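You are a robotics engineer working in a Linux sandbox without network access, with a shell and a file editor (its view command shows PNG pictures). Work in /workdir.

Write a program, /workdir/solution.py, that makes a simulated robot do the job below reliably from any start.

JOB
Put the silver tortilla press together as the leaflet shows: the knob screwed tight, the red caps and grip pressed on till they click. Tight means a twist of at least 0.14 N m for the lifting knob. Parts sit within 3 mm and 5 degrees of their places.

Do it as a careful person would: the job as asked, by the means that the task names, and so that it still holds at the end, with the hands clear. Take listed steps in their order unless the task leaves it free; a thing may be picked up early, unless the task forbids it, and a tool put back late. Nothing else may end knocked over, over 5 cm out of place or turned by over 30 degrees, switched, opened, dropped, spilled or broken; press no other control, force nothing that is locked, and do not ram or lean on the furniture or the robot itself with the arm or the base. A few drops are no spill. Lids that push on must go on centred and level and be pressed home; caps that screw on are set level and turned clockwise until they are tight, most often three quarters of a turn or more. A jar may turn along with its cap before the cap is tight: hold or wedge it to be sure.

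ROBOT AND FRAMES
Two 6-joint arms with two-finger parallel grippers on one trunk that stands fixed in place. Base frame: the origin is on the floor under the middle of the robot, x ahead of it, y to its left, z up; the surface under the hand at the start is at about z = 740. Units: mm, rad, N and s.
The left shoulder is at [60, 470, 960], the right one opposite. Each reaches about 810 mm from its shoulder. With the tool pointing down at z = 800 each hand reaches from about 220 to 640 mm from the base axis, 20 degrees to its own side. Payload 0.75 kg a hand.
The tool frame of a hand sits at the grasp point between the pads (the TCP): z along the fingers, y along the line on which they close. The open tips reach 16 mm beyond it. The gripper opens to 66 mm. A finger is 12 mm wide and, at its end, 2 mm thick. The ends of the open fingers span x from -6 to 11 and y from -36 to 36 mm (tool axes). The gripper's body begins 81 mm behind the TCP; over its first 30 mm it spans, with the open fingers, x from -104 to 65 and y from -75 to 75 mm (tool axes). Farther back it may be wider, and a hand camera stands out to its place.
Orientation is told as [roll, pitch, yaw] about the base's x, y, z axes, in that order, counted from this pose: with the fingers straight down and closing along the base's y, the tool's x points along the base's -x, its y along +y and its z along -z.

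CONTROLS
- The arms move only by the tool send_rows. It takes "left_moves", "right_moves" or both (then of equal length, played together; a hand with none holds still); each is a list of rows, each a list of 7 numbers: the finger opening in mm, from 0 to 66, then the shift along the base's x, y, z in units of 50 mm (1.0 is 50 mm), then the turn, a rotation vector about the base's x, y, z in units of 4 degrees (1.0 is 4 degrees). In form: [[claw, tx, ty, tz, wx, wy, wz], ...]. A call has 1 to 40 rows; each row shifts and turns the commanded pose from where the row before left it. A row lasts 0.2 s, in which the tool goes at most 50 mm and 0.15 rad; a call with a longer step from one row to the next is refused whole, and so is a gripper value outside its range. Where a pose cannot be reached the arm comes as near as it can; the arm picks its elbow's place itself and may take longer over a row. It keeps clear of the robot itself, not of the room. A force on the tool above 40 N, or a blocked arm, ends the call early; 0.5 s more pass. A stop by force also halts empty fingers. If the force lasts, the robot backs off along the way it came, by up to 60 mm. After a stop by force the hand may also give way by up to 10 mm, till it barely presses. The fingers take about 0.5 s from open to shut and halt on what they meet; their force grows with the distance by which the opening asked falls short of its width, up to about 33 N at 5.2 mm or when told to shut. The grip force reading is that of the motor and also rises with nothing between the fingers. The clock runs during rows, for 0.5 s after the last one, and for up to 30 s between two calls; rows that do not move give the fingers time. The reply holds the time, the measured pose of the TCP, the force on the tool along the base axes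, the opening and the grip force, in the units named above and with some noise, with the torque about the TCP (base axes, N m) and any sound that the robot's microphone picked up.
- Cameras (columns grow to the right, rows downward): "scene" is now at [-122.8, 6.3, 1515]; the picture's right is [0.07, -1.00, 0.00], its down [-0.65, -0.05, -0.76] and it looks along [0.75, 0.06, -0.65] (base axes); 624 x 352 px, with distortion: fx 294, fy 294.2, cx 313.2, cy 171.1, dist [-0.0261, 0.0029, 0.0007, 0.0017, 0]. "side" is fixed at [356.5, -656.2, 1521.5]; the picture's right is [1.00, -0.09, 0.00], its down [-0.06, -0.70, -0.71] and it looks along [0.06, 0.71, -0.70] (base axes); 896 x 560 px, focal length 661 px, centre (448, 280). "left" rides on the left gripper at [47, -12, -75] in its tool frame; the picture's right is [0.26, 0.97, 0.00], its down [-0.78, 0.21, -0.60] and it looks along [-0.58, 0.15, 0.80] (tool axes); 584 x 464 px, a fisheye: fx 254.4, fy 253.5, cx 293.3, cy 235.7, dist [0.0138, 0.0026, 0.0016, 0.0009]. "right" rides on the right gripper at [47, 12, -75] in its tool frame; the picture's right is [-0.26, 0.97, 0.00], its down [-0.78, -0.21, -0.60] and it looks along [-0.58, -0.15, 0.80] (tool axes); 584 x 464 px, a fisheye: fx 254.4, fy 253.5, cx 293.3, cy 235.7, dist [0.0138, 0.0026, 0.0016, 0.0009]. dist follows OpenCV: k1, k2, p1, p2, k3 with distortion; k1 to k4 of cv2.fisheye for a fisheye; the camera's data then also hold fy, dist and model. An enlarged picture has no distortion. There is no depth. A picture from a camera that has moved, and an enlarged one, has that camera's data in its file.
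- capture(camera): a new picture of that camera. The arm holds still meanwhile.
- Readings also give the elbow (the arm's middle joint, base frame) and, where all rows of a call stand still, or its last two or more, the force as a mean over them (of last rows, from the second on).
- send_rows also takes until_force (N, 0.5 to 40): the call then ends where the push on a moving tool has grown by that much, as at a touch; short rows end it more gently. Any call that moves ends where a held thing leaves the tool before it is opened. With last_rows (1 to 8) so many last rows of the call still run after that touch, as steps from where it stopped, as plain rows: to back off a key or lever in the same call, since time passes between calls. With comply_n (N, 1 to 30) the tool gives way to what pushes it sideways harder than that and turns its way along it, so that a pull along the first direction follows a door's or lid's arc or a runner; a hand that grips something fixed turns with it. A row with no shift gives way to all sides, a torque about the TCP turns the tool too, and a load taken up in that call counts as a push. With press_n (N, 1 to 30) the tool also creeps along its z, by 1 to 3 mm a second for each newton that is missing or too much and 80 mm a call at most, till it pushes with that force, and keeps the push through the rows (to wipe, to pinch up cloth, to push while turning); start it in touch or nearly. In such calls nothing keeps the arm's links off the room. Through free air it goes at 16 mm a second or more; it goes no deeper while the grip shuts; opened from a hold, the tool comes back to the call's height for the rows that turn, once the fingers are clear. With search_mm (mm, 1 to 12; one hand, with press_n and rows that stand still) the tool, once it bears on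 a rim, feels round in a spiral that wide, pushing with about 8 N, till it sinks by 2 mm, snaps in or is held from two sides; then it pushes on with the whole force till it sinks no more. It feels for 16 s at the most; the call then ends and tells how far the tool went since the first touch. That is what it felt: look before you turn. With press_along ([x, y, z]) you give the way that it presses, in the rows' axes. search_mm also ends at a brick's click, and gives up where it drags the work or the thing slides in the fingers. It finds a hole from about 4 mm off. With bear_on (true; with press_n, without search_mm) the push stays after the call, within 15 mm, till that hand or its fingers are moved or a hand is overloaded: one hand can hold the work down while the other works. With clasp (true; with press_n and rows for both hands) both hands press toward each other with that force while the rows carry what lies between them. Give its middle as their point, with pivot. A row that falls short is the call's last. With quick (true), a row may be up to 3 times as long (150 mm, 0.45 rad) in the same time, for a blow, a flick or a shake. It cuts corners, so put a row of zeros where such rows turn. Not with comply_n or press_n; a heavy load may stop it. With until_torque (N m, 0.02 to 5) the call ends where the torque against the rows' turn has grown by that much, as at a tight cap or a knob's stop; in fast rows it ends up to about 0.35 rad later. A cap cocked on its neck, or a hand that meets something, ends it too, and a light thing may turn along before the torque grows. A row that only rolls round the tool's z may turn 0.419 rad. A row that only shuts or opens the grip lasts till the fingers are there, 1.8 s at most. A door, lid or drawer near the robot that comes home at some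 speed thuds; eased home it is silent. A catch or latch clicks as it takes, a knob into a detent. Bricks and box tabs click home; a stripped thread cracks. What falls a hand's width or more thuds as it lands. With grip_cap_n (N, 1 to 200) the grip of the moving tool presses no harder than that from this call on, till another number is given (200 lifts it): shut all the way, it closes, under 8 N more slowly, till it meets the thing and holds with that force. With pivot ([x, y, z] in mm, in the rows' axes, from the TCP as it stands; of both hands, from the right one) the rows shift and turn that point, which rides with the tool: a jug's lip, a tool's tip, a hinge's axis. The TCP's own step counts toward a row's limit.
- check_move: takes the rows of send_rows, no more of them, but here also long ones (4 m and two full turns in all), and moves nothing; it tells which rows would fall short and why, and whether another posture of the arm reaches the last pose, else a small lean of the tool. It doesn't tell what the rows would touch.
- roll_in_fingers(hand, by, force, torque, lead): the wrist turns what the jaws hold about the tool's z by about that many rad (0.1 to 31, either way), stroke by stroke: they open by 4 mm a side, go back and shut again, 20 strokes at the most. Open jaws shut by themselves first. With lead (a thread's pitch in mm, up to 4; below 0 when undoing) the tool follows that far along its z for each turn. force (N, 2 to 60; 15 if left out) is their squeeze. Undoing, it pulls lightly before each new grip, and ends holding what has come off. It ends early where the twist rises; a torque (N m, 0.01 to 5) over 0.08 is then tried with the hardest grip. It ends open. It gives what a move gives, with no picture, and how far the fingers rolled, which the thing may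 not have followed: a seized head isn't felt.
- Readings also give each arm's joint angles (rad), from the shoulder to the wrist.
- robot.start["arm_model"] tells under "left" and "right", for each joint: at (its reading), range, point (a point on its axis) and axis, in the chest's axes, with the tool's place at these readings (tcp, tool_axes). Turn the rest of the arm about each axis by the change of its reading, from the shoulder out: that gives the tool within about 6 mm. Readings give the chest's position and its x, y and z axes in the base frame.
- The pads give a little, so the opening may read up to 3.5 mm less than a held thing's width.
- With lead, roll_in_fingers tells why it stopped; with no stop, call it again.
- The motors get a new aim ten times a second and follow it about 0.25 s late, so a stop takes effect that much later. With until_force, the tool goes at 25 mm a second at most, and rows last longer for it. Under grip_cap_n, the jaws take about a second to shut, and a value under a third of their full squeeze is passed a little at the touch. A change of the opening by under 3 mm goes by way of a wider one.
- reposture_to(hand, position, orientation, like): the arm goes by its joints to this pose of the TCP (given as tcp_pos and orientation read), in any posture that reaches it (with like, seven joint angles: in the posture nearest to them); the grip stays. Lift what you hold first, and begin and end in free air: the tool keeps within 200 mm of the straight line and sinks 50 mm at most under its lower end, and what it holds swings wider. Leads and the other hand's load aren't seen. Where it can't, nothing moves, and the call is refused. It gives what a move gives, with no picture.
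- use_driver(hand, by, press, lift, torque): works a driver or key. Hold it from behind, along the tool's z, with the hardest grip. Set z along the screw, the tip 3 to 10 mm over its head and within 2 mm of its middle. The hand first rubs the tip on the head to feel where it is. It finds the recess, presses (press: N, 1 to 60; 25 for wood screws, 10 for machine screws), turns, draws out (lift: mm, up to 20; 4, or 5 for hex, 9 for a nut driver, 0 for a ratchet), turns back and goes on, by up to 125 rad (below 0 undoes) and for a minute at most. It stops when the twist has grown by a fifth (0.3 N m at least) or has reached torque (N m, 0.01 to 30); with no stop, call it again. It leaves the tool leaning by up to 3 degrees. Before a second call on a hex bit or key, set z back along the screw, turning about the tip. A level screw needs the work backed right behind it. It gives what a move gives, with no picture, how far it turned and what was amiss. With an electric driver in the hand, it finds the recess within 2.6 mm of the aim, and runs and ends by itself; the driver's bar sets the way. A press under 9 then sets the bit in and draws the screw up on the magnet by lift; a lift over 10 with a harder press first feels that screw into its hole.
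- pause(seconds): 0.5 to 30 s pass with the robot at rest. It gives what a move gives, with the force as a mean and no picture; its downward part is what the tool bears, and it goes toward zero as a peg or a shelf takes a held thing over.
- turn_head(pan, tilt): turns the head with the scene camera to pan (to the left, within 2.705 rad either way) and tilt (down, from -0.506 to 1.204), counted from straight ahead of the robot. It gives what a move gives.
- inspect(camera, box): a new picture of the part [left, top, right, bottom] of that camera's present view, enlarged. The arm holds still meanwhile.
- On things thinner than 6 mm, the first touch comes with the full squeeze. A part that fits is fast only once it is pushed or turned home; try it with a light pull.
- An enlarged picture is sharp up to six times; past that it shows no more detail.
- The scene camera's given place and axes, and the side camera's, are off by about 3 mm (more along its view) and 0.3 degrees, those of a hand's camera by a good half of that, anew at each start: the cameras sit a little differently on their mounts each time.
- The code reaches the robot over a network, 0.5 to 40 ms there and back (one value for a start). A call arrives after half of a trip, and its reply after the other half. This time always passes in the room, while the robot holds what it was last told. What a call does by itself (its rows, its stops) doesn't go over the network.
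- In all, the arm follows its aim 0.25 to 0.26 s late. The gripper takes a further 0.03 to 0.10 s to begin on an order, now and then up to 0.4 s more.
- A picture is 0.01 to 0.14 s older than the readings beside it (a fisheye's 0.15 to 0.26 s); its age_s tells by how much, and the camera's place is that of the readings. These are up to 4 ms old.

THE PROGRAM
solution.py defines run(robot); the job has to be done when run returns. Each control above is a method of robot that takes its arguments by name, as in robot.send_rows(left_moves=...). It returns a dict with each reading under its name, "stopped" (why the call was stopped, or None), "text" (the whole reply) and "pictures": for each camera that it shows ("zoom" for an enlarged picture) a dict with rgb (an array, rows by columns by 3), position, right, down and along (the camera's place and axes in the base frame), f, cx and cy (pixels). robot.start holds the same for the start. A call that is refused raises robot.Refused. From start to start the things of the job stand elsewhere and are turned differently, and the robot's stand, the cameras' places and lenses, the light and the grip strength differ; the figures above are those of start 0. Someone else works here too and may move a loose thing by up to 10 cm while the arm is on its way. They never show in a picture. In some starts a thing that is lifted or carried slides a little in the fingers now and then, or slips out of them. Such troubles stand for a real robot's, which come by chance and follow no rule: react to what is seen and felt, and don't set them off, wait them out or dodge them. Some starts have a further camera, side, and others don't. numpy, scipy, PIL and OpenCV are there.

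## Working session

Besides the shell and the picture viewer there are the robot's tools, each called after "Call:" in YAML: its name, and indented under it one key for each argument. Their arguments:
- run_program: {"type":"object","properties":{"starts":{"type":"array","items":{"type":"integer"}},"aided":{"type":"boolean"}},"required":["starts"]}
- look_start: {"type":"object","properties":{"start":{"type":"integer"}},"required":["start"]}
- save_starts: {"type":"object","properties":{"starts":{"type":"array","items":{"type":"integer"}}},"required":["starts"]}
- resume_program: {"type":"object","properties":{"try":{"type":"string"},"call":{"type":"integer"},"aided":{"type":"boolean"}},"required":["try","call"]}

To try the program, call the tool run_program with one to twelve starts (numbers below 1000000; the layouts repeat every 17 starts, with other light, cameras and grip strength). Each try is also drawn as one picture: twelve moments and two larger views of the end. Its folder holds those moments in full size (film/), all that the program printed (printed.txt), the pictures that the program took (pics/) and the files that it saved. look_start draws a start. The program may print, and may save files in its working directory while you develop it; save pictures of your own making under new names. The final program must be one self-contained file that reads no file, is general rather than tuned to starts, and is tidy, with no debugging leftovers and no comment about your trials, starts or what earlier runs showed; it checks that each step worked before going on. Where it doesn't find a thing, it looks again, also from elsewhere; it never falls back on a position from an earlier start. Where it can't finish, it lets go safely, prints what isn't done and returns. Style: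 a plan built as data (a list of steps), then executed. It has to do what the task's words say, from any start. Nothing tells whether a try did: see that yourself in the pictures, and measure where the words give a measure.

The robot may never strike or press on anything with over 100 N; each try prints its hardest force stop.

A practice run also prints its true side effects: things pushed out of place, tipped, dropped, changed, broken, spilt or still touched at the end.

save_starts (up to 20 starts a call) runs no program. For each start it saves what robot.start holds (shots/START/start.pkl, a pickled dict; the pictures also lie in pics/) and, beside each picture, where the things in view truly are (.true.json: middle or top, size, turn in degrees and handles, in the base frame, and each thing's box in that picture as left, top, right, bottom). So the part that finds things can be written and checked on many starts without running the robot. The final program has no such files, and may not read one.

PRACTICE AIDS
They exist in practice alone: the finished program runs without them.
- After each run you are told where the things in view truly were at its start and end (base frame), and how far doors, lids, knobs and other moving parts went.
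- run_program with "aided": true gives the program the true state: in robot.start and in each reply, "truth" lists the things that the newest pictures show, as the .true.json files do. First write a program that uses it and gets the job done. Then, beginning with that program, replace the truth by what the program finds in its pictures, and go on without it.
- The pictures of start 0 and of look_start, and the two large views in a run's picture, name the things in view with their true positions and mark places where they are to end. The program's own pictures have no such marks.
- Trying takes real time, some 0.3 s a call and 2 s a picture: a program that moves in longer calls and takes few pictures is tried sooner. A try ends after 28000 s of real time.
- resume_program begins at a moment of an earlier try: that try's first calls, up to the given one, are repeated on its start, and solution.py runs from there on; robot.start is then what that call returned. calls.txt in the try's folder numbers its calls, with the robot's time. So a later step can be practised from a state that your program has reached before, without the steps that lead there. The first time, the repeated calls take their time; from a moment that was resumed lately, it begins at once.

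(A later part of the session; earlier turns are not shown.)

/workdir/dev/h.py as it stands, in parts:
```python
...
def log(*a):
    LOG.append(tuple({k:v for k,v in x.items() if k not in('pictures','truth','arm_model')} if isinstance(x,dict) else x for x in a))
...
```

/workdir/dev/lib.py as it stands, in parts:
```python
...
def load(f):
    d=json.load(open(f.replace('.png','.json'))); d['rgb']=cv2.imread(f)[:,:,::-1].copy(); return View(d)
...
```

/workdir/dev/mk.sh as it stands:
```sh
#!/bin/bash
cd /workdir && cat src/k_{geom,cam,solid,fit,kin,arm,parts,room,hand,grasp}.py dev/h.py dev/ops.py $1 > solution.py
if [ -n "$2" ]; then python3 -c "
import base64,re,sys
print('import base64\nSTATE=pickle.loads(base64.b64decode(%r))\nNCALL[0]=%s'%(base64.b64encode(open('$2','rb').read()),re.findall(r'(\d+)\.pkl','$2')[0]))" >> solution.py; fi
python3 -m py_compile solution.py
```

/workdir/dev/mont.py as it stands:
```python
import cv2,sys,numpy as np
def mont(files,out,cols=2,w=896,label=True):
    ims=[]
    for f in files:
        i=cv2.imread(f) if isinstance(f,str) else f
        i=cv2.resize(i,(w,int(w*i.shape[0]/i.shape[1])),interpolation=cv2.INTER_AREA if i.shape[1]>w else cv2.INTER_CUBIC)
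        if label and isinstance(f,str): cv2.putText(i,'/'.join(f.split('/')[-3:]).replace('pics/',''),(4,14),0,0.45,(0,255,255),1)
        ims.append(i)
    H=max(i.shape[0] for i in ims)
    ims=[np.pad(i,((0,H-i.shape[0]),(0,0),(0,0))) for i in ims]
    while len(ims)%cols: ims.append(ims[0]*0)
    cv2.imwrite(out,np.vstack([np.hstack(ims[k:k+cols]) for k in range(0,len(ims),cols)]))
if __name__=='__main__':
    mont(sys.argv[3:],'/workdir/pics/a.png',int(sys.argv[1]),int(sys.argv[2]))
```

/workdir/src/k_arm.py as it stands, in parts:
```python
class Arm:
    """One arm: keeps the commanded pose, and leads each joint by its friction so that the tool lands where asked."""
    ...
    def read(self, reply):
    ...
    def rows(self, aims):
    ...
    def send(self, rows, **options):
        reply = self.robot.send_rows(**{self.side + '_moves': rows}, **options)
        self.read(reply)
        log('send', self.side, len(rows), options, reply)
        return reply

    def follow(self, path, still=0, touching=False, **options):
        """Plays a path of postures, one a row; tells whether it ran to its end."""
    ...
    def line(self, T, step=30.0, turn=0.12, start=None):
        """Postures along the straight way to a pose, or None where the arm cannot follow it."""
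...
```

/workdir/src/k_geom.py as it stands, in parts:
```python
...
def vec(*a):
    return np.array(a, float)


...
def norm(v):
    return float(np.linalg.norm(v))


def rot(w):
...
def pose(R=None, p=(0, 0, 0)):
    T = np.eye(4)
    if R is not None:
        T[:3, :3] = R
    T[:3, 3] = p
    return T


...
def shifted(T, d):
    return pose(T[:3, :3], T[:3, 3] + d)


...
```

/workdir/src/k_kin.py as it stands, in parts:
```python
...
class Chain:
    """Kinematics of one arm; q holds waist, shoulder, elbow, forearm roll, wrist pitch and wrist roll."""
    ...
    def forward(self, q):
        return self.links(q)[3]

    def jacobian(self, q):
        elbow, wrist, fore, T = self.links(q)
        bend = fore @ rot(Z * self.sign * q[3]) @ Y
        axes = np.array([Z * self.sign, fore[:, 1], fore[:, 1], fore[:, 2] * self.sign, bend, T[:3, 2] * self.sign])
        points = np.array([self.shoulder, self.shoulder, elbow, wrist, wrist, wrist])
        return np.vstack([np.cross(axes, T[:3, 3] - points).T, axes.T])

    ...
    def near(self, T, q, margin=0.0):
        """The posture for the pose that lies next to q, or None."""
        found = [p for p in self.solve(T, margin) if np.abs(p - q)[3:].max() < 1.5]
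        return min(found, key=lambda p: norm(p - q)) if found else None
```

Call:
resume_program:
  try: "011_start0"
  call: 30

```text
start 0: the program crashed; ended at 98 s after 60 calls; force stops 0; side effects: tp platen is still touched; picture: runs/015_start0/film.png
truly, at the start (base frame, mm): press base middle [558.0, 137.0, 798.0], turned -74.0 degrees; lower press plate middle [668.0, 466.0, 766.0], turned -115.0 degrees; upper press plate middle [588.0, -105.0, 772.0], turned -90.0 degrees; press lever middle [497.0, 376.0, 770.0], turned -180.0 degrees; pivot pin middle [447.0, -240.0, 792.0], turned -90.0 degrees; pivot pin middle [507.0, -240.0, 792.0], turned -90.0 degrees; pin cap middle [356.0, -176.0, 749.0], turned 55.0 degrees; pin cap middle [457.0, -153.0, 761.0], turned -89.0 degrees; lever grip middle [430.0, 387.0, 791.0], turned -92.0 degrees; lifting knob middle [679.0, -291.0, 753.0], turned 86.0 degrees; red salsa jar middle [452.0, -385.0, 776.0], turned -100.0 degrees; green salsa jar middle [472.0, -475.0, 776.0], turned -98.0 degrees; blue parts board middle [572.0, 110.0, 768.0], turned -90.0 degrees
truly, at the end (base frame, mm): press base middle [343.0, 31.0, 793.0], turned -88.0 degrees; lower press plate middle [342.0, 31.0, 786.0], turned 92.0 degrees; upper press plate middle [523.0, -106.0, 773.0], turned -92.0 degrees; press lever middle [497.0, 375.0, 770.0], turned -180.0 degrees; pivot pin middle [447.0, -240.0, 792.0], turned -90.0 degrees; pivot pin middle [507.0, -240.0, 792.0], turned -90.0 degrees; pin cap middle [356.0, -176.0, 749.0], turned 55.0 degrees; pin cap middle [424.0, -160.0, 761.0], turned -70.0 degrees; lever grip middle [430.0, 387.0, 791.0], turned -92.0 degrees; lifting knob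 middle [679.0, -291.0, 753.0], turned 86.0 degrees; blue parts board middle [572.0, 110.0, 768.0], turned -90.0 degrees; red salsa jar middle [452.0, -385.0, 776.0], turned -100.0 degrees; green salsa jar middle [472.0, -475.0, 776.0], turned -98.0 degrees; press leaflet middle [861.0, 98.0, 873.0], turned -88.0 degrees
truly, parts that move: brown carton left wall turns from 90 (shut) to 0 (open) degrees: 2 at the start, 2 to 2 on the way, 2 at the end; brown carton left bottom flap turns from 90 (shut) to 0 (open) degrees: 0 at the start, 0 to 0 on the way, 0 at the end; brown carton left top flap turns from 90 (shut) to 0 (open) degrees: 0 at the start, 0 to 0 on the way, 0 at the end
01.632506968812
4 over lower 0.76 [ 1.3 -0.2 -1.2][ 0.4 -0.4  0. ] | base 0.60 [-2.3  1.1 -0.9][ 0.4 -0.6 -1.2] E [-1.1 -2.4  0.9  0.8 -1.1  1.5] [ 2.   4.4 -4.5 -2.   2.4  0.3]
6 close lower 0.72 [-0.3  0.4  0.1][-0.   0.2 -0. ] | base 0.61 [-1.  -0.2 -0.2][-0.1 -0.1 -0. ] E [-0.5 -2.9  0.4  0.9 -1.2  1.3] [ 1.9  4.3 -5.  -1.9  2.4  0.2]
err [ 0.97 -1.06 10.4   0.03 -0.49 -0.05]
down pos [333.3 127.9 796. ] F [-4.6  5.3  4.5] w 11.3  
8 after lower 0.76 [ 0.1  0.7 -0. ][-0.2 -0.5  0. ] | base 0.60 [0.7 0.5 0.8][ 0.1 -0.1 -0.1] E [-0.7 -2.3  3.6  1.4 -1.3  1.5] [ 2.2  4.6 -4.6 -1.9  2.7  0.3]
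lower [  -0.82   -0.97   27.21   -0.79    0.24 -179.74]
upper [(np.float64(0.62), 'r', 7), (np.float64(1.09), 'r', 11), (np.float64(1.77), 'r', 2), (np.float64(1.81), 'r', 3)]
9 pre upper 0.25 [-1.2  5.9 -0.2][ 0.7 -0.5  3.9] E [ 1.2  2.  -4.7 -0.2  3.3  0.2]
10 near upper 0.30 [-2.2 -1.2  0.5][ 0.5 -0.2  0.8] E [ 1.4  2.5 -2.7  0.4  3.6 -0.1]
at pos [ 570.6 -100.7  784.2] F [-1.2 -0.3 -0.9] w 38.0  
[-0.36  0.9   0.24  0.29  0.21 -0.12]
shut pos [569.7 -98.1 785.2] F [-3.3  0.1  0.6] w 12.0  
SHORT stopped in row 1 (right hand): the arm was blocked; the commanded pose is now the measured one []
SHORT stopped in row 1 (right hand): the arm was blocked; the commanded pose is now the measured one []
lifted pos [ 563.2 -104.4  789. ] F [ 1.2  0.4 -3.8] w 11.8 stopped in row 1 (right hand): the arm was blocked; the commanded pose is now the measured one 
11 held upper 0.71 [-0.2  0.1 -4.2][ 0.1 -0.1  0.1] E [ 1.4  2.5 -2.7  0.4  3.6 -0.1]
witness 0.65 [0.37 0.49 0.79] 157.54110547358167
SHORT stopped in row 5 (right hand): the arm was blocked; the commanded pose is now the measured one []
Traceback (most recent call last):
  File "solution.py", line 1070, in run
    try: main(Counted(robot))
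         ~~~~^^^^^^^^^^^^^^^^
  File "solution.py", line 1123, in main
    h.go(h.posture(aim(h,goal(55)))); look([L,R],[t,base],6,'over',still=P['lower'])
    ~~~~^^^^^^^^^^^^^^^^^^^^^^^^^^^^
  File "solution.py", line 844, in go
    raise Trouble(f'the {self.side} hand was stopped on its way: {self.reply["stopped"]}')
<run_path>.Trouble: the right hand was stopped on its way: stopped in row 5 (right hand): the arm was blocked; the commanded pose is now the measured one
```

```bash
cd /workdir && python3 dev/mont.py 3 500 runs/015_start0/o0{05,07,09,10,11,12}.jpg; cat > dev/lg.py <<'E'
import os; os.environ['MODS']='k_geom k_kin'
exec(open('/workdir/dev/lib.py').read())
np.set_printoptions(precision=1,suppress=True,linewidth=200)
L=pickle.load(open(f'/workdir/runs/{sys.argv[1]}/log.pkl','rb')); a,b=float(sys.argv[2]),float(sys.argv[3]); on=False
for l in L:
    if l[0]=='send':
        r=l[4]; s=l[1]; on=a<=r['clock']<=b
        if on: print(r['clock'],s[0],l[2],l[3] or '',r[s+'_tcp_pos'],'F',r[s+'_contact_force'],'M',r[s+'_wrist_torque'],r[s+'_gripper_width'],[x[:150] for x in r['text'].split('\n') if not x.startswith(('left_','right_','chest','head pan','clock')) and 'allow a turn' not in x], np.round(r[s+'_joint angles'],3).tolist() if len(sys.argv)>4 else '')
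    elif l[0]=='follow' and on and len(sys.argv)>4:
        c=Chain(l[1]); f=lambda q:c.forward(q)[:3,3]; print('     want',f(l[3]),'aim',f(l[6]))
E
python3 dev/lg.py 015_start0 75 100 q
```

```text
77.8 r 23  [550.0, -111.5, 816.2] F [-5.4, -4.7, 0.9] M [-0.14, 0.07, -0.05] 38.0 [] [0.757, 0.843, 0.0, 1.161, -0.532, 0.843, 1.044]
     want [ 553.7 -109.7  824.6] aim [ 552.5 -108.9  815.5]
78.5 r 1  [554.4, -110.7, 818.1] F [5.5, 6.1, -2.3] M [-0.12, 0.09, -0.08] 38.0 [] [0.757, 0.838, 0.0, 1.183, -0.583, 0.801, 1.096]
     want [ 553.7 -109.7  824.6] aim [ 553.7 -107.6  834.1]
79.2 r 1  [553.1, -109.0, 824.1] F [2.9, 2.3, -2.1] M [0.09, -0.1, 0.1] 38.0 [] [0.761, 0.826, 0.0, 1.183, -0.578, 0.81, 1.103]
     want [ 553.7 -109.7  824.6] aim [ 553.1 -108.2  833.7]
80.2 r 2  [565.5, -101.9, 805.9] F [0.2, 0.8, 1.1] M [-0.12, 0.01, -0.08] 38.0 [] [0.737, 0.86, 0.0, 1.19, -0.565, 0.675, 1.051]
     want [ 565.8 -102.8  799.2] aim [ 563.  -107.   785.7]
81.0 r 1  [565.9, -104.3, 797.9] F [-4.8, -3.8, 1.8] M [-0.01, 0.04, -0.06] 38.0 [] [0.735, 0.876, 0.0, 1.19, -0.581, 0.672, 1.054]
     want [ 565.8 -102.8  799.2] aim [ 565.6 -105.3  789.6]
81.7 r 1  [567.0, -100.3, 802.7] F [-2.4, -1.7, -0.8] M [0.08, -0.05, 0.06] 38.0 [] [0.738, 0.876, 0.0, 1.175, -0.574, 0.679, 1.051]
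     want [ 565.8 -102.8  799.2] aim [567.9 -98.8 812.5]
82.4 r 1  [566.9, -102.7, 801.0] F [4.9, 4.6, -1.4] M [-0.04, 0.05, -0.05] 38.0 [] [0.737, 0.876, 0.0, 1.18, -0.571, 0.681, 1.047]
     want [ 565.8 -102.8  799.2] aim [ 567.6 -102.9  808.8]
83.6 r 2  [573.5, -106.8, 781.8] F [-1.4, 0.5, 2.1] M [-0.11, 0.04, -0.12] 38.0 [] [0.716, 0.909, 0.0, 1.187, -0.576, 0.614, 1.042]
     want [ 573.8 -103.8  782.5] aim [ 573.7 -105.9  773. ]
84.3 r 1  [573.4, -106.3, 781.6] F [-4.7, -5.7, 4.0] M [0.06, -0.11, 0.06] 38.0 [] [0.717, 0.909, 0.0, 1.187, -0.586, 0.613, 1.051]
     want [ 573.8 -103.8  782.5] aim [ 571.6 -104.   772.8]
85.0 r 1  [572.9, -104.1, 781.6] F [-4.3, -5.4, 2.2] M [0.08, -0.03, 0.11] 38.0 [] [0.723, 0.915, 0.0, 1.178, -0.585, 0.623, 1.051]
     want [ 573.8 -103.8  782.5] aim [ 571.4 -103.9  772.6]
85.7 r 1  [573.4, -102.9, 782.7] F [-1.2, -0.3, -0.9] M [-0.12, 0.02, -0.01] 38.0 [] [0.721, 0.915, 0.0, 1.173, -0.567, 0.621, 1.04]
     want [ 573.8 -103.8  782.5] aim [ 578.4 -101.5  796.2]
86.6 r 1  [572.5, -100.3, 783.7] F [-3.3, 0.1, 0.6] M [-0.21, -0.1, -0.19] 12.0 [] [0.723, 0.915, 0.0, 1.169, -0.56, 0.621, 1.04]
88.1 r 5  [565.4, -107.4, 785.8] F [5.1, 4.0, -12.5] M [0.12, -0.21, 0.09] 11.8 [] [0.721, 0.904, 0.0, 1.155, -0.496, 0.7, 0.963]
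     want [ 572.5 -100.3  828.7] aim [ 576.7 -100.1  842.2]
89.2 r 1  [565.4, -107.5, 786.0] F [-0.8, 0.6, -4.5] M [0.02, -0.07, -0.02] 11.8 ['stops so far: 1', 'stopped in row 1 (right hand): the arm was blocked; the commanded pose is now the measured one'] [0.721, 0.904, 0.0, 1.155, -0.494, 0.702, 0.96]
90.1 r 2  [564.5, -106.4, 786.1] F [10.4, 8.3, -12.1] M [-0.01, 0.0, -0.02] 11.8 ['stops so far: 1'] [0.724, 0.904, 0.0, 1.157, -0.497, 0.702, 0.962]
     want [ 572.5 -100.3  828.7] aim [572.4 -98.3 838.5]
91.2 r 1  [565.9, -106.6, 787.4] F [1.2, 0.4, -3.8] M [0.02, -0.06, 0.01] 11.8 ['stops so far: 2', 'stopped in row 1 (right hand): the arm was blocked; the commanded pose is now the measured one'] [0.723, 0.904, 0.0, 1.154, -0.497, 0.702, 0.965]
95.5 l 18  [474.6, 90.8, 836.8] F [-7.6, 3.2, 1.3] M [0.0, 0.06, -0.14] 65.9 ['stops so far: 2'] [0.443, 1.002, 0.0, 0.991, 0.979, 1.438, 1.223]
     want [476.5  88.2 852.1] aim [475.2  87.2 843.6]
96.2 l 1  [475.4, 86.7, 842.5] F [5.8, -3.0, -3.3] M [0.06, 0.07, -0.13] 65.9 ['stops so far: 2'] [0.449, 0.998, 0.0, 0.983, 0.988, 1.438, 1.23]
     want [476.5  88.2 852.1] aim [476.5  86.6 860.8]
96.9 l 1  [477.3, 88.5, 855.8] F [9.7, -3.6, -2.4] M [0.04, 0.05, -0.11] 65.9 ['stops so far: 2'] [0.443, 0.967, 0.0, 0.997, 0.99, 1.438, 1.225]
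     want [476.5  88.2 852.1] aim [478.4  88.7 860.7]
98.4 r 13  [510.9, -95.6, 784.7] F [1.2, 2.1, -1.8] M [0.27, 0.12, -0.15] 12.6 ['stops so far: 3', 'stopped in row 5 (right hand): the arm was blocked; the commanded pose is now the measured one'] [0.836, 0.881, 0.0, 1.194, -0.572, 0.883, 1.168][ WARN:0@0.022] global loadsave.cpp:275 findDecoder imread_('runs/015_start0/o012.jpg'): can't open/read file: check file path/integrity
Traceback (most recent call last):
  File "/workdir/dev/mont.py", line 14, in <module>
    mont(sys.argv[3:],'/workdir/pics/a.png',int(sys.argv[1]),int(sys.argv[2]))
    ~~~~^^^^^^^^^^^^^^^^^^^^^^^^^^^^^^^^^^^^^^^^^^^^^^^^^^^^^^^^^^^^^^^^^^^^^^
  File "/workdir/dev/mont.py", line 6, in mont
    i=cv2.resize(i,(w,int(w*i.shape[0]/i.shape[1])),interpolation=cv2.INTER_AREA if i.shape[1]>w else cv2.INTER_CUBIC)
                            ^^^^^^^
AttributeError: 'NoneType' object has no attribute 'shape'
```

View /workdir/pics/a.png

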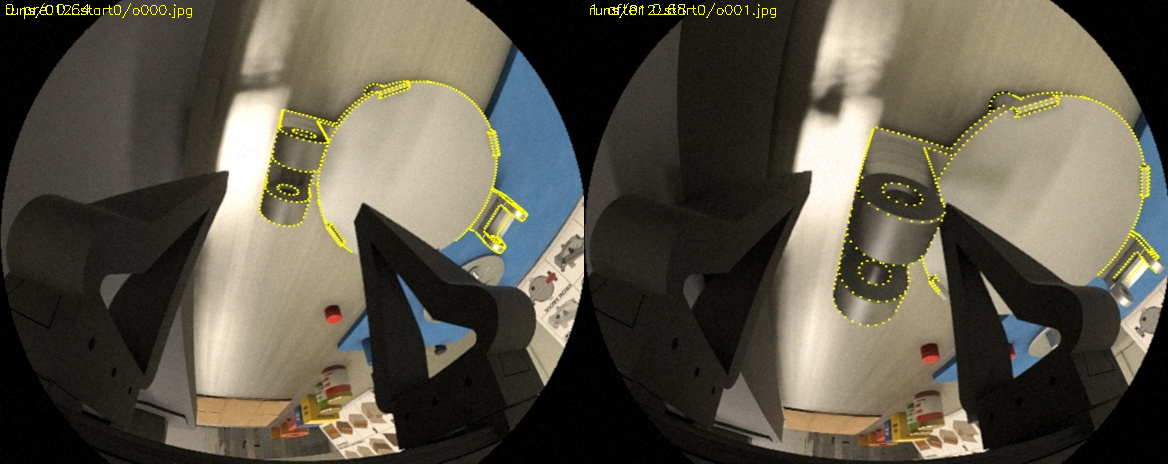

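```bash
cd /workdir && python3 dev/mont.py 3 500 runs/015_start0/o0{05,07,09,10,11}.jpg; MODS="k_geom k_kin" python3 - <<'E'
exec(open('dev/lib.py').read())
np.set_printoptions(precision=2,suppress=True,linewidth=200)
for run in ('008_start1','008_start9'):
    for side,seq in pickle.load(open(f'runs/{run}/id.pkl','rb')):
        c=Chain(side); D=[];Tq=[]
        for aim,q,F,M in seq:
            J=c.jacobian(q); D.append(aim-q); Tq.append(-(J[:3].T@F/1000+J[3:].T@M))
        D=np.array(D);Tq=np.array(Tq)
        print(side,'k',np.array([np.polyfit(D[:,j],Tq[:,j],1)[0] for j in range(6)]),'r',np.array([np.corrcoef(D[:,j],Tq[:,j])[0,1] for j in range(6)]),'tau sd',Tq.std(0))
L=pickle.load(open('runs/015_start0/log.pkl','rb')); c=Chain('right')
for i,l in enumerate(L):
    if l[0]=='follow' and L[i-1][0]=='send' and 83<L[i-1][4]['clock']<91:
        r=L[i-1][4]; J=c.jacobian(l[4]); tau=-(J[:3].T@r['right_contact_force']/1000+J[3:].T@r['right_wrist_torque'])
        print(r['clock'],'d',(l[6]-l[4])*1000,'tau',tau,'per N down',J[2]/1000)
E
```

```text
left k [ 37.71  14.75 137.3   -1.58   5.49   3.47] r [ 0.47  0.42  0.84 -0.04  0.03  0.43] tau sd [0.26 0.52 1.1  0.12 0.63 0.03]
left k [ 26.8   15.8  134.81   7.43 -39.8   -2.06] r [ 0.35  0.43  0.87  0.48 -0.22 -0.24] tau sd [0.24 0.65 1.3  0.08 0.79 0.03]
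right k [ 27.16  19.47 158.12   7.47  12.3    2.5 ] r [0.36 0.61 0.78 0.26 0.08 0.43] tau sd [0.23 0.47 0.96 0.09 0.57 0.02]
left k [ 11.67  20.16 153.53  -2.1   -4.08   2.4 ] r [ 0.21  0.52  0.82 -0.06 -0.02  0.27] tau sd [0.19 0.55 1.01 0.09 0.57 0.02]
left k [ -6.36  25.69 114.5    5.45  37.61  -0.87] r [-0.06  0.6   0.57  0.27  0.21 -0.15] tau sd [0.3  0.71 1.11 0.08 0.67 0.03]
right k [ 15.4   20.23 146.57  -2.07  11.62   1.89] r [ 0.24  0.52  0.84 -0.08  0.12  0.32] tau sd [0.22 0.54 1.08 0.08 0.63 0.03]
83.6 d [  1.25  22.05 -15.84  -3.28   3.28   2.9 ] tau [-0.65  1.08  0.41 -0.05 -0.04 -0.04] per N down [ 0.   -0.63 -0.35 -0.05 -0.06 -0.  ]
84.3 d [  5.25  22.05 -15.84   6.72   8.28  -4.1 ] tau [ 1.16  1.33 -0.76  0.16 -0.97  0.02] per N down [ 0.   -0.63 -0.35 -0.05 -0.06  0.  ]
85.0 d [-0.75 16.05 -6.84  8.72 -1.72 -6.1 ] tau [ 1.08  0.23 -1.29  0.04 -1.    0.05] per N down [ 0.   -0.63 -0.35 -0.06 -0.06  0.  ]
85.7 d [ -3.75 -20.95  -1.84  -9.28  -3.72   4.9 ] tau [-0.28 -0.86 -0.76 -0.08 -0.3   0.06] per N down [ 0.   -0.63 -0.35 -0.05 -0.06  0.  ]
88.1 d [ -2.5  -90.36   2.39  -4.64  -0.98   2.35] tau [-0.26 -6.38 -2.08 -0.36  0.62  0.02] per N down [ 0.   -0.62 -0.35 -0.05 -0.06  0.  ]
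90.1 d [  1.22 -90.36  11.39  -6.64  -6.98   5.35] tau [-0.38 -5.17 -0.03 -0.2   1.59 -0.01] per N down [ 0.   -0.62 -0.35 -0.05 -0.06 -0.  ]
```

View /workdir/pics/a.png

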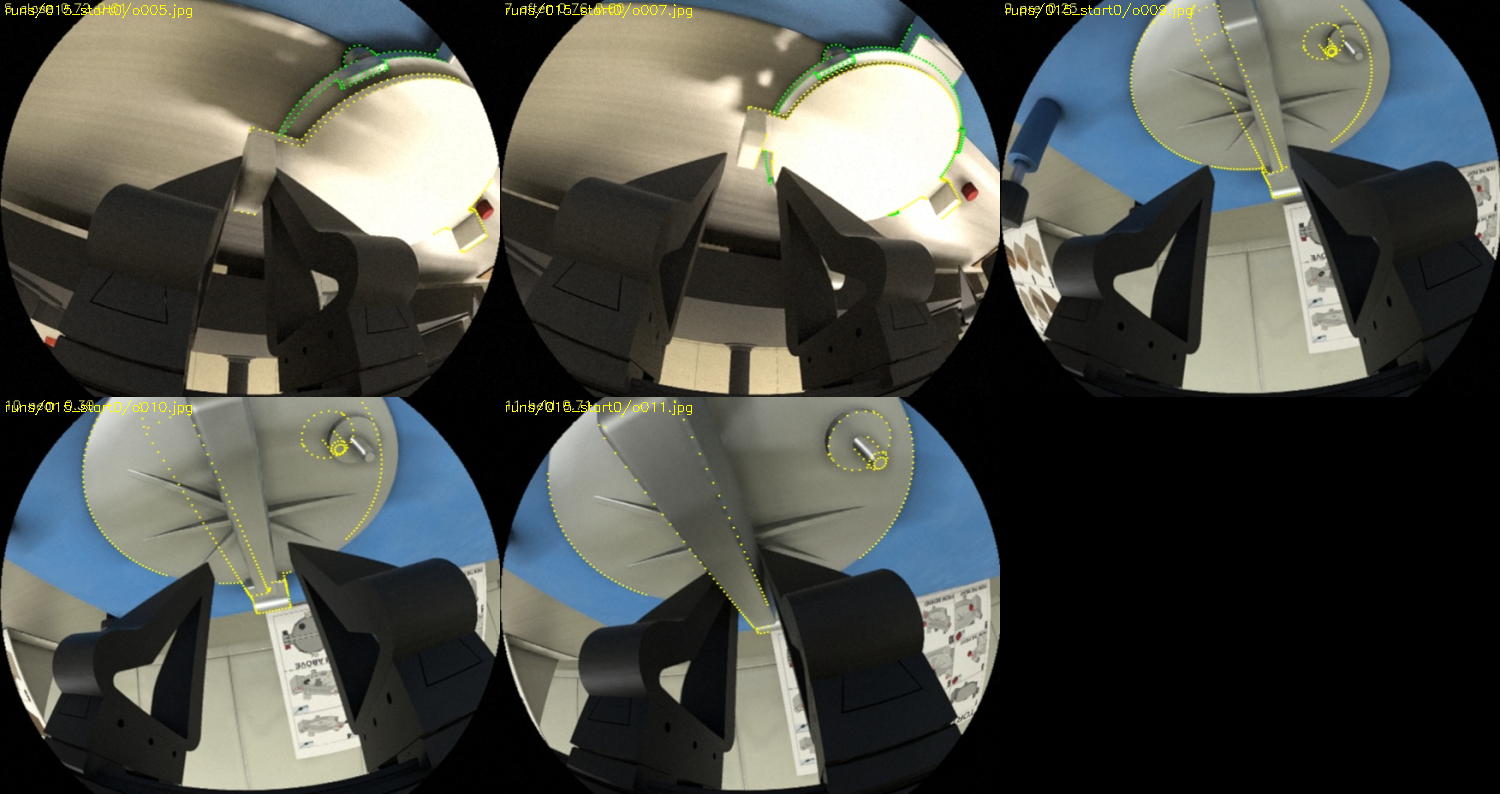

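```bash
cd /workdir && grep -n " 86.6 s" runs/015_start0/calls.txt; cat > dev/e11.py <<'E'
def main(robot):
    def s(rows):
        r=robot.send_rows(right_moves=rows); print(r['right_tcp_pos'],r['right_orientation'],r['right_contact_force'],r['right_gripper_width'],r['stopped'] or '')
    for k in range(16): s([[0,0,0,0.16,0,0,0]]+[[0]*7]*2)
    robot.capture(camera='side'); robot.capture(camera='right')
    for k in range(5): s([[0,0,0,-0.16,0,0,0]]+[[0]*7]*2)
E
dev/mk.sh dev/e11.py
```

```text
81:81 86.6 s send_rows
```

Call:
resume_program:
  try: "015_start0"
  call: 81

```text
start 0: the program ran to its end; ended at 110 s after 23 calls; force stops 0; side effects: tp platen is still touched; picture: runs/016_start0/film.png
truly, at the start (base frame, mm): press base middle [558.0, 137.0, 798.0], turned -74.0 degrees; lower press plate middle [668.0, 466.0, 766.0], turned -115.0 degrees; upper press plate middle [588.0, -105.0, 772.0], turned -90.0 degrees; press lever middle [497.0, 376.0, 770.0], turned -180.0 degrees; pivot pin middle [447.0, -240.0, 792.0], turned -90.0 degrees; pivot pin middle [507.0, -240.0, 792.0], turned -90.0 degrees; pin cap middle [356.0, -176.0, 749.0], turned 55.0 degrees; pin cap middle [457.0, -153.0, 761.0], turned -89.0 degrees; lever grip middle [430.0, 387.0, 791.0], turned -92.0 degrees; lifting knob middle [679.0, -291.0, 753.0], turned 86.0 degrees; red salsa jar middle [452.0, -385.0, 776.0], turned -100.0 degrees; green salsa jar middle [472.0, -475.0, 776.0], turned -98.0 degrees; blue parts board middle [572.0, 110.0, 768.0], turned -90.0 degrees
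truly, at the end (base frame, mm): press base middle [343.0, 31.0, 793.0], turned -88.0 degrees; lower press plate middle [342.0, 31.0, 786.0], turned 92.0 degrees; upper press plate middle [575.0, -119.0, 783.0], turned -86.0 degrees; press lever middle [497.0, 375.0, 770.0], turned -180.0 degrees; pivot pin middle [447.0, -240.0, 792.0], turned -90.0 degrees; pivot pin middle [507.0, -240.0, 792.0], turned -90.0 degrees; pin cap middle [356.0, -176.0, 749.0], turned 55.0 degrees; pin cap middle [457.0, -153.0, 761.0], turned -89.0 degrees; lever grip middle [430.0, 387.0, 791.0], turned -92.0 degrees; lifting knob middle [679.0, -291.0, 753.0], turned 86.0 degrees; blue parts board middle [572.0, 110.0, 768.0], turned -90.0 degrees; red salsa jar middle [452.0, -385.0, 776.0], turned -100.0 degrees; press leaflet middle [861.0, 98.0, 873.0], turned -88.0 degrees; green salsa jar middle [472.0, -475.0, 776.0], turned -98.0 degrees
truly, parts that move: brown carton left wall turns from 90 (shut) to 0 (open) degrees: 2 at the start, 2 to 2 on the way, 2 at the end; brown carton left bottom flap turns from 90 (shut) to 0 (open) degrees: 0 at the start, 0 to 0 on the way, 0 at the end; brown carton left top flap turns from 90 (shut) to 0 (open) degrees: 0 at the start, 0 to 0 on the way, 0 at the end
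[571.5, -101.3, 783.9] [0.03, -0.585, 0.073] [-2.6, -0.8, -1.4] 11.8 
[570.2, -102.4, 784.4] [0.021, -0.576, 0.08] [2.0, 1.7, -4.9] 11.8 
[569.3, -103.8, 784.6] [0.018, -0.567, 0.077] [2.7, 3.0, -5.7] 11.8 
[568.1, -105.4, 785.1] [0.009, -0.555, 0.08] [2.8, 2.8, -7.8] 11.8 
[567.0, -106.7, 785.2] [0.002, -0.544, 0.082] [4.3, 3.7, -9.4] 11.8 
[566.3, -108.2, 785.9] [-0.005, -0.536, 0.084] [4.4, 4.1, -13.5] 11.8 
[566.3, -108.3, 788.5] [-0.012, -0.527, 0.085] [5.5, 4.2, -14.4] 11.8 
[565.5, -109.1, 789.6] [-0.019, -0.518, 0.089] [7.0, 6.2, -15.3] 11.8 
[565.6, -109.2, 792.1] [-0.023, -0.513, 0.089] [1.2, 1.4, -4.4] 11.8 stopped in row 3 (right hand): the arm was blocked; the commanded pose is now the measured one
[564.5, -110.5, 791.1] [-0.028, -0.506, 0.089] [2.3, 2.2, -5.9] 11.8 
[562.4, -112.2, 790.0] [-0.039, -0.494, 0.094] [2.5, 1.7, -6.5] 11.8 
[560.3, -113.6, 789.5] [-0.047, -0.482, 0.099] [1.1, 0.8, -7.8] 11.8 
[558.3, -115.4, 789.3] [-0.058, -0.47, 0.103] [1.0, 0.7, -9.1] 11.8 
[557.4, -116.0, 791.0] [-0.065, -0.459, 0.107] [1.8, 1.8, -10.5] 11.8 
[556.4, -116.8, 792.0] [-0.072, -0.45, 0.112] [2.1, 3.0, -12.0] 11.8 
[556.0, -116.7, 795.3] [-0.077, -0.442, 0.112] [2.7, 2.6, -12.1] 11.8 
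[557.3, -115.5, 796.3] [-0.071, -0.448, 0.11] [6.7, 4.5, -10.8] 11.8 
[559.7, -113.6, 797.6] [-0.059, -0.466, 0.105] [8.5, 7.3, -8.8] 11.8 
[561.0, -112.8, 797.1] [-0.051, -0.477, 0.099] [7.0, 5.7, -8.4] 11.8 
[561.7, -111.9, 796.3] [-0.043, -0.485, 0.098] [5.1, 4.9, -6.7] 11.8 
[562.8, -111.1, 795.9] [-0.037, -0.494, 0.092] [3.7, 3.6, -6.3] 11.8
```

```bash
cd /workdir && python3 - <<'E'
import cv2,glob,numpy as np
a=cv2.imread(sorted(glob.glob('runs/016_start0/pics/*side.png'))[-1])[230:500,400:760]; b=cv2.imread(sorted(glob.glob('runs/016_start0/pics/*right.png'))[-1])
a=cv2.resize(a,None,fx=2.5,fy=2.5,interpolation=cv2.INTER_CUBIC)
cv2.imwrite('pics/a.png',np.hstack([a,np.pad(b,((0,a.shape[0]-b.shape[0]),(0,0),(0,0)))]))
E
```

```text
(no output)
```

View /workdir/pics/a.png

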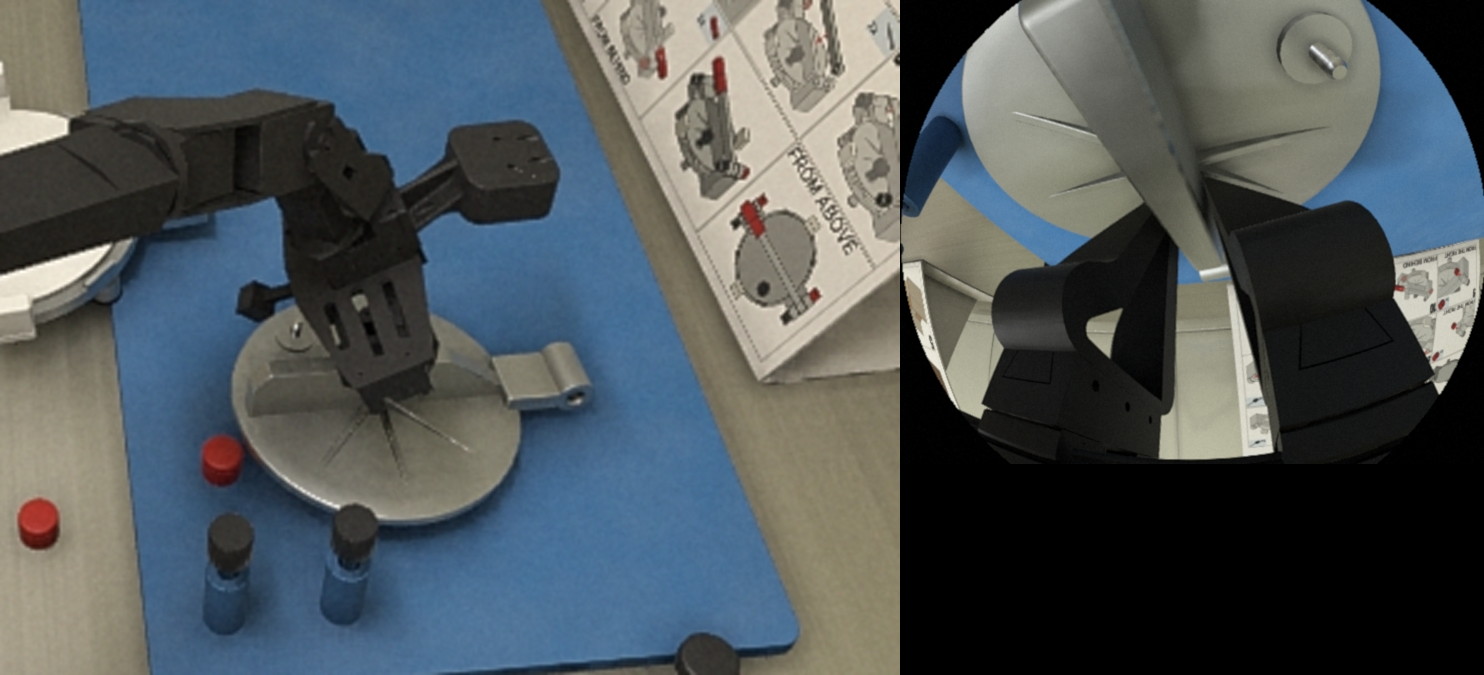

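```bash
cd /workdir
cat > dev/e11.py <<'E'
def main(robot):
    a=Arm(robot,'right',robot.start); a.claw=0; q0=a.q.copy(); K=vec(43,69,140,11,37,10)
    def s(aim,tag):
        r=a.send(a.rows([aim]*3)); a.aim=aim; J=a.chain.jacobian(a.q); tau=-(J[:3].T@a.force/1000+J[3:].T@a.torque)
        print(tag,a.T[:3,3].round(0),((a.q-q0)*1000).round(0),tau[1:5].round(1),(r['stopped'] or '')[-55:-40]); return not r['stopped']
    a.aim=q0+vec(-2,-21,2,-2,-2,2)*1e-3; base=a.aim.copy(); J=a.chain.jacobian(q0)[2]/1000
    for W in range(3,15):
        if not s(base+W*J/K,f'W{W}'): return
        if a.T[2,3]>800: break
    top=a.aim.copy()
    for k in (1,2,3,4,3,2,1,0,-1,-2,-3):
        if not s(top+vec(0,-.02*k,0,0,0,0),f'sh{k}'): return
E
dev/mk.sh dev/e11.py
```

```text
(no output)
```

Call:
resume_program:
  try: "015_start0"
  call: 81

```text
start 0: the program ran to its end; ended at 97 s after 9 calls; force stops 0; side effects: tp platen is still touched; tp platen does not stay where it was left; picture: runs/017_start0/film.png
truly, at the start (base frame, mm): press base middle [558.0, 137.0, 798.0], turned -74.0 degrees; lower press plate middle [668.0, 466.0, 766.0], turned -115.0 degrees; upper press plate middle [588.0, -105.0, 772.0], turned -90.0 degrees; press lever middle [497.0, 376.0, 770.0], turned -180.0 degrees; pivot pin middle [447.0, -240.0, 792.0], turned -90.0 degrees; pivot pin middle [507.0, -240.0, 792.0], turned -90.0 degrees; pin cap middle [356.0, -176.0, 749.0], turned 55.0 degrees; pin cap middle [457.0, -153.0, 761.0], turned -89.0 degrees; lever grip middle [430.0, 387.0, 791.0], turned -92.0 degrees; lifting knob middle [679.0, -291.0, 753.0], turned 86.0 degrees; red salsa jar middle [452.0, -385.0, 776.0], turned -100.0 degrees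; green salsa jar middle [472.0, -475.0, 776.0], turned -98.0 degrees; blue parts board middle [572.0, 110.0, 768.0], turned -90.0 degrees
truly, at the end (base frame, mm): press base middle [343.0, 31.0, 793.0], turned -88.0 degrees; lower press plate middle [342.0, 31.0, 786.0], turned 92.0 degrees; upper press plate middle [602.0, -104.0, 791.0], turned -85.0 degrees; press lever middle [497.0, 375.0, 770.0], turned -180.0 degrees; pivot pin middle [447.0, -240.0, 792.0], turned -90.0 degrees; pivot pin middle [507.0, -240.0, 792.0], turned -90.0 degrees; pin cap middle [356.0, -176.0, 749.0], turned 55.0 degrees; pin cap middle [457.0, -153.0, 761.0], turned -89.0 degrees; lever grip middle [430.0, 387.0, 791.0], turned -92.0 degrees; lifting knob middle [679.0, -291.0, 753.0], turned 86.0 degrees; blue parts board middle [572.0, 110.0, 768.0], turned -90.0 degrees; red salsa jar middle [452.0, -385.0, 776.0], turned -100.0 degrees; press leaflet middle [861.0, 98.0, 873.0], turned -88.0 degrees; green salsa jar middle [472.0, -475.0, 776.0], turned -98.0 degrees
W3 [ 577. -100.  788.] [ -4.  -2. -10.  -4.   0. -14.] [-5.6 -3.6 -0.5 -0.8] 
W4 [ 578. -100.  789.] [ -4.  -2. -10. -12.  -5. -10.] [-4.6 -1.4 -0.4  0.4] 
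W5 [581. -99. 793.] [ -6.  -4. -17. -19.  -7.  -5.] [-4.9 -1.1 -0.3  0.6] 
W6 [582. -98. 794.] [ -6.  -4. -17. -25. -10.  -3.] [-5.7 -1.9 -0.5  0.3] 
W7 [583. -97. 797.] [ -6.  -6. -24. -21.  -7. -17.] [-7.4 -3.7 -0.5 -0.3] 
W8 [585. -97. 799.] [ -6.  -6. -26. -35. -15. -10.] [-6.3 -1.4 -0.4  0.8] 
W9 [587. -96. 802.] [ -6.  -7. -33. -42. -12.  -5.] [-7.4 -3.2 -0.5  0.1] 
sh1 [586. -95. 802.] [ -6.  -7. -33. -28. -14. -19.] [-7.8 -2.  -0.5  0.9] 
sh2 [587. -96. 803.] [ -6.  -7. -33. -35. -14.  -3.] [-2.5 -1.  -0.2 -0. ] was blocked; th
```

```bash
cd /workdir && MODS="k_geom k_kin" python3 - <<'E'
exec(open('dev/lib.py').read())
np.set_printoptions(precision=1,suppress=True,linewidth=200)
c=Chain('left'); L=pickle.load(open('runs/009_start1/log.pkl','rb')); cmd=None; k=0
for l in L:
    if l[0]=='follow': aim=l[6]
    if l[0]=='send' and l[1]=='left' and l[4]['left_gripper_width']<30:
        r=l[4]; q=np.delete(r['left_joint angles'],2); J=c.jacobian(q); tau=-(J[:3].T@r['left_contact_force']/1000+J[3:].T@r['left_wrist_torque'])
        if cmd is None: cmd=c.forward(aim); q0=q
        else: k+=1; cmd=shifted(cmd,Z*10 if k<=8 else -Z*10 if k<=16 else -X*5)
        a=c.near(cmd,q); print(k,'q',(q-q0)*1000,'lag',(a-q)*1000,'tau',tau)
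print(J[2])
c=Chain('left'); L=pickle.load(open('runs/015_start0/log.pkl','rb'))
for i,l in enumerate(L):
    if l[0]=='follow' and l[1]=='left' and 8<L[i-1][4]['left_gripper_width']<14: print('lower',L[i-1][4]['clock'],(l[6]-l[4])*1000,'want-got',(l[3]-l[4])*1000)
E
```

```text
0 q [0. 0. 0. 0. 0. 0.] lag [ -1.9 -23.4   7.8   0.8  -0.4  -2.7] tau [-0.   0.5  1.3  0.1  0.8  0.1]
1 q [ -2.  -2.  -5.   0.  21. -10.] lag [  0.1 -37.1   5.1   1.    2.    6.9] tau [-0.5 -1.6 -0.4 -0.2  0.3  0.2]
2 q [ -2.  -4. -12.   1.  45. -12.] lag [  0.1 -50.1   3.2   0.2   2.    8.5] tau [ 0.1 -5.5 -1.8 -0.1  0.8  0.2]
3 q [ -2. -11. -19.   3.  70. -12.] lag [  0.1 -57.4   0.1  -1.6   1.4   8. ] tau [ 0.2 -6.2 -2.5 -0.1  0.6  0.2]
4 q [ -2. -12. -31.   3.  96.  -8.] lag [  0.1 -70.    0.7  -1.5   0.4   3.6] tau [ 0.4 -6.4 -2.5 -0.1  0.7  0.1]
5 q [ -2. -12. -48.   3. 124.  -7.] lag [  0.1 -82.8   5.   -1.3  -2.2   2.2] tau [ 0.1 -6.3 -2.  -0.2  1.1  0.1]
6 q [ -2. -14. -61.   5. 148.  -7.] lag [  0.1 -92.7   4.   -3.2  -0.2   1.8] tau [-0.  -6.9 -2.  -0.3  1.3  0.1]
7 q [ -2. -14. -78.   5. 174.  -7.] lag [   0.1 -103.9    5.6   -3.1    0.2    1.4] tau [ 0.5 -6.9 -1.7 -0.2  1.7  0.1]
8 q [ -2. -16. -94.   5. 204.  -5.] lag [   0.1 -112.2    4.9   -2.9   -2.8   -1.1] tau [ 0.2 -7.7 -1.8 -0.3  2.   0.1]
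9 q [  0. -16. -90.   7. 192.   2.] lag [  -1.9 -101.9   17.6   -5.1  -17.8   -7.6] tau [-0.7 -3.7  1.4 -0.4  2.6 -0.1]
10 q [  3. -18. -73.  10. 166.   6.] lag [ -4.9 -88.7  16.   -8.2 -18.2 -11.2] tau [-1.1 -3.5  0.9 -0.7  2.  -0.1]
11 q [  3. -23. -52.  10. 134.   7.] lag [ -4.9 -71.8   9.   -8.3 -12.2 -11.8] tau [-1.2 -3.9  0.1 -0.7  1.5 -0. ]
12 q [  3. -30. -36.  10. 110.   7.] lag [ -4.9 -52.    5.7  -8.5 -13.6 -11.4] tau [-0.6 -4.2 -0.7 -0.6  0.9 -0.1]
13 q [  5. -33. -21.  10.  84.   9.] lag [ -6.9 -35.4   2.1  -8.6 -12.6 -13. ] tau [-1.1 -2.8 -0.6 -0.7  0.4 -0.2]
14 q [  5. -33.  -7.  10.  57.  11.] lag [ -6.9 -21.1  -1.8  -8.8 -10.  -14.5] tau [-0.8 -2.5 -1.3 -0.5 -0.2 -0.2]
15 q [  5. -33.   2.  10.  33.  11.] lag [ -6.9  -6.1  -1.9  -9.  -10.  -14.1] tau [-1.3 -2.3 -1.7 -0.7 -0.6 -0.2]
16 q [  3. -33.  11.   8.   7.  12.] lag [ -4.9   9.6  -3.2  -7.2  -7.4 -14.7] tau [-0.5 -1.5 -1.9 -0.4 -1.  -0.1]
17 q [  5. -33.  30.   8. -12.  11.] lag [-0.7 -2.8  1.3 -7.4  0.7 -7.4] tau [ 0.  -2.   0.1 -0.2  0.8 -0.1]
18 q [  5. -33.  48.   1. -23.   6.] lag [  5.5 -15.1   6.2  -0.5   1.1   4.1] tau [ 1.4 -1.7  1.6  0.3  1.5  0.1]
19 q [  7. -40.  63.  -2. -40.   6.] lag [  9.8 -20.1  13.7   2.3   7.7  10.6] tau [1.5 0.7 4.2 0.6 2.6 0.2]
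20 q [ 10. -51.  82.  -6. -51.  12.] lag [ 13.2 -20.9  16.7   6.1   8.6  11.3] tau [1.4 0.3 4.2 0.6 2.8 0.2]
21 q [ 17. -63. 105.  -6. -58.  26.] lag [ 12.7 -20.5  15.3   5.9   5.7   4. ] tau [1.7 0.1 3.7 0.7 2.4 0.1]
22 q [ 21. -72. 124.  -7. -66.  35.] lag [ 15.3 -22.8  17.4   6.7   4.1   1.9] tau [2.2 0.2 4.  0.9 2.6 0.1]
[   0.  -486.4 -260.2   -3.5   -2.1    0. ]
lower 43.7 [  2.6 -39.3   4.9  -7.   -7.4   1.7] want-got [  0.1 -20.8  10.4  -5.5  -9.4   0.7]
lower 44.4 [  2.5 -19.3  15.9   2.  -12.4  -4. ] want-got [  0.1  -0.8  10.4   3.5 -10.4  -4.3]
lower 54.4 [  34.6    3.3   67.1  -33.2 -100.6   24.7] want-got [ 32.1 -15.2  61.6 -34.7 -99.4  25.7]
lower 55.1 [  2.6 -30.7  11.1  -2.2 -14.4   5.7] want-got [  0.1 -12.2   5.6  -0.7 -12.4   4.7]
lower 55.9 [  0.5 -18.7   3.1   2.5  -2.4   3.7] want-got [-1.9 -0.2 -2.4  3.3 -0.4  2.7]
lower 57.6 [ 2.2 35.4 -7.6 -9.7  5.5 10.4] want-got [ -0.3  16.9 -13.1  -8.2   7.5   9.4]
lower 58.4 [  1.5  20.4 -14.6  -0.7   9.5  -4.6] want-got [-1.3  1.9 -9.1  0.8  7.5 -5.6]
lower 59.1 [-2.8 16.4 -0.6  0.5  3.5 -6.6] want-got [-0.3 -2.1  4.9  2.8  1.5 -5.6]
lower 59.8 [ -2.5 -20.6  10.4   6.3  -5.5   0.4] want-got [-0.3 -2.1  4.9  4.8 -7.5  1.4]
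lower 60.8 [-3.5 20.4  5.   3.8  2.2 -3.7] want-got [-0.4  1.9 -0.5  2.3  4.2 -2.7]
lower 61.5 [-1.5 14.4  2.5 -0.2  1.2 -1.7] want-got [ 0.6 -4.1 -3.5 -1.7 -0.8 -0.7]
lower 62.3 [ -1.5 -22.6   1.   -1.2  -2.    7. ] want-got [ 0.6 -4.1  6.5  0.3 -4.8  7.3]
lower 63.1 [ -1.5 -20.6   3.    0.8   6.2  -1.7] want-got [ 0.6 -2.1 -2.5  2.3  8.2 -2.7]
```

```bash
cd /workdir && cat > dev/e11.py <<'E'
def main(robot):
    a=Arm(robot,'right',robot.start); a.claw=0; T0=a.T.copy(); a.aim=a.q+vec(-2,-21,2,-2,-2,2)*1e-3
    def s(aim,tag,q0,n=3):
        r=a.send(a.rows([aim]*n)); a.aim=aim; J=a.chain.jacobian(a.q); tau=-(J[:3].T@a.force/1000+J[3:].T@a.torque)
        print(tag,a.T[:3,3].round(0),((a.q-q0)*1000).round(0)[1:3],tau[1:3].round(1),(r['stopped'] or '')[-55:-40]); return not r['stopped']
    for x,y,tilt in ((545,-115,.1),(510,-125,.2),(475,-135,.3),(440,-140,.4)):
        T=pose(rot(Y*tilt*0)@T0[:3,:3],(x,y,T0[2,3])); path=a.line(T,10); 
        a.follow(path,touching=True); a.follow(path[-1:],touching=True); q0=a.q.copy(); base=a.aim.copy()
        print('arm',round(norm(a.T[:2,3]-a.chain.shoulder[:2])),a.T[:3,3])
        base[1]=q0[1]
        for up in (.05,.08,.105,0.):
            if not s(base+vec(0,-up,0,0,0,0),f' {up}',q0): return
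        s(base+vec(0,.02,0,0,0,0),' dn',q0); a.heading[1]=1
E
dev/mk.sh dev/e11.py
```

```text
(no output)
```

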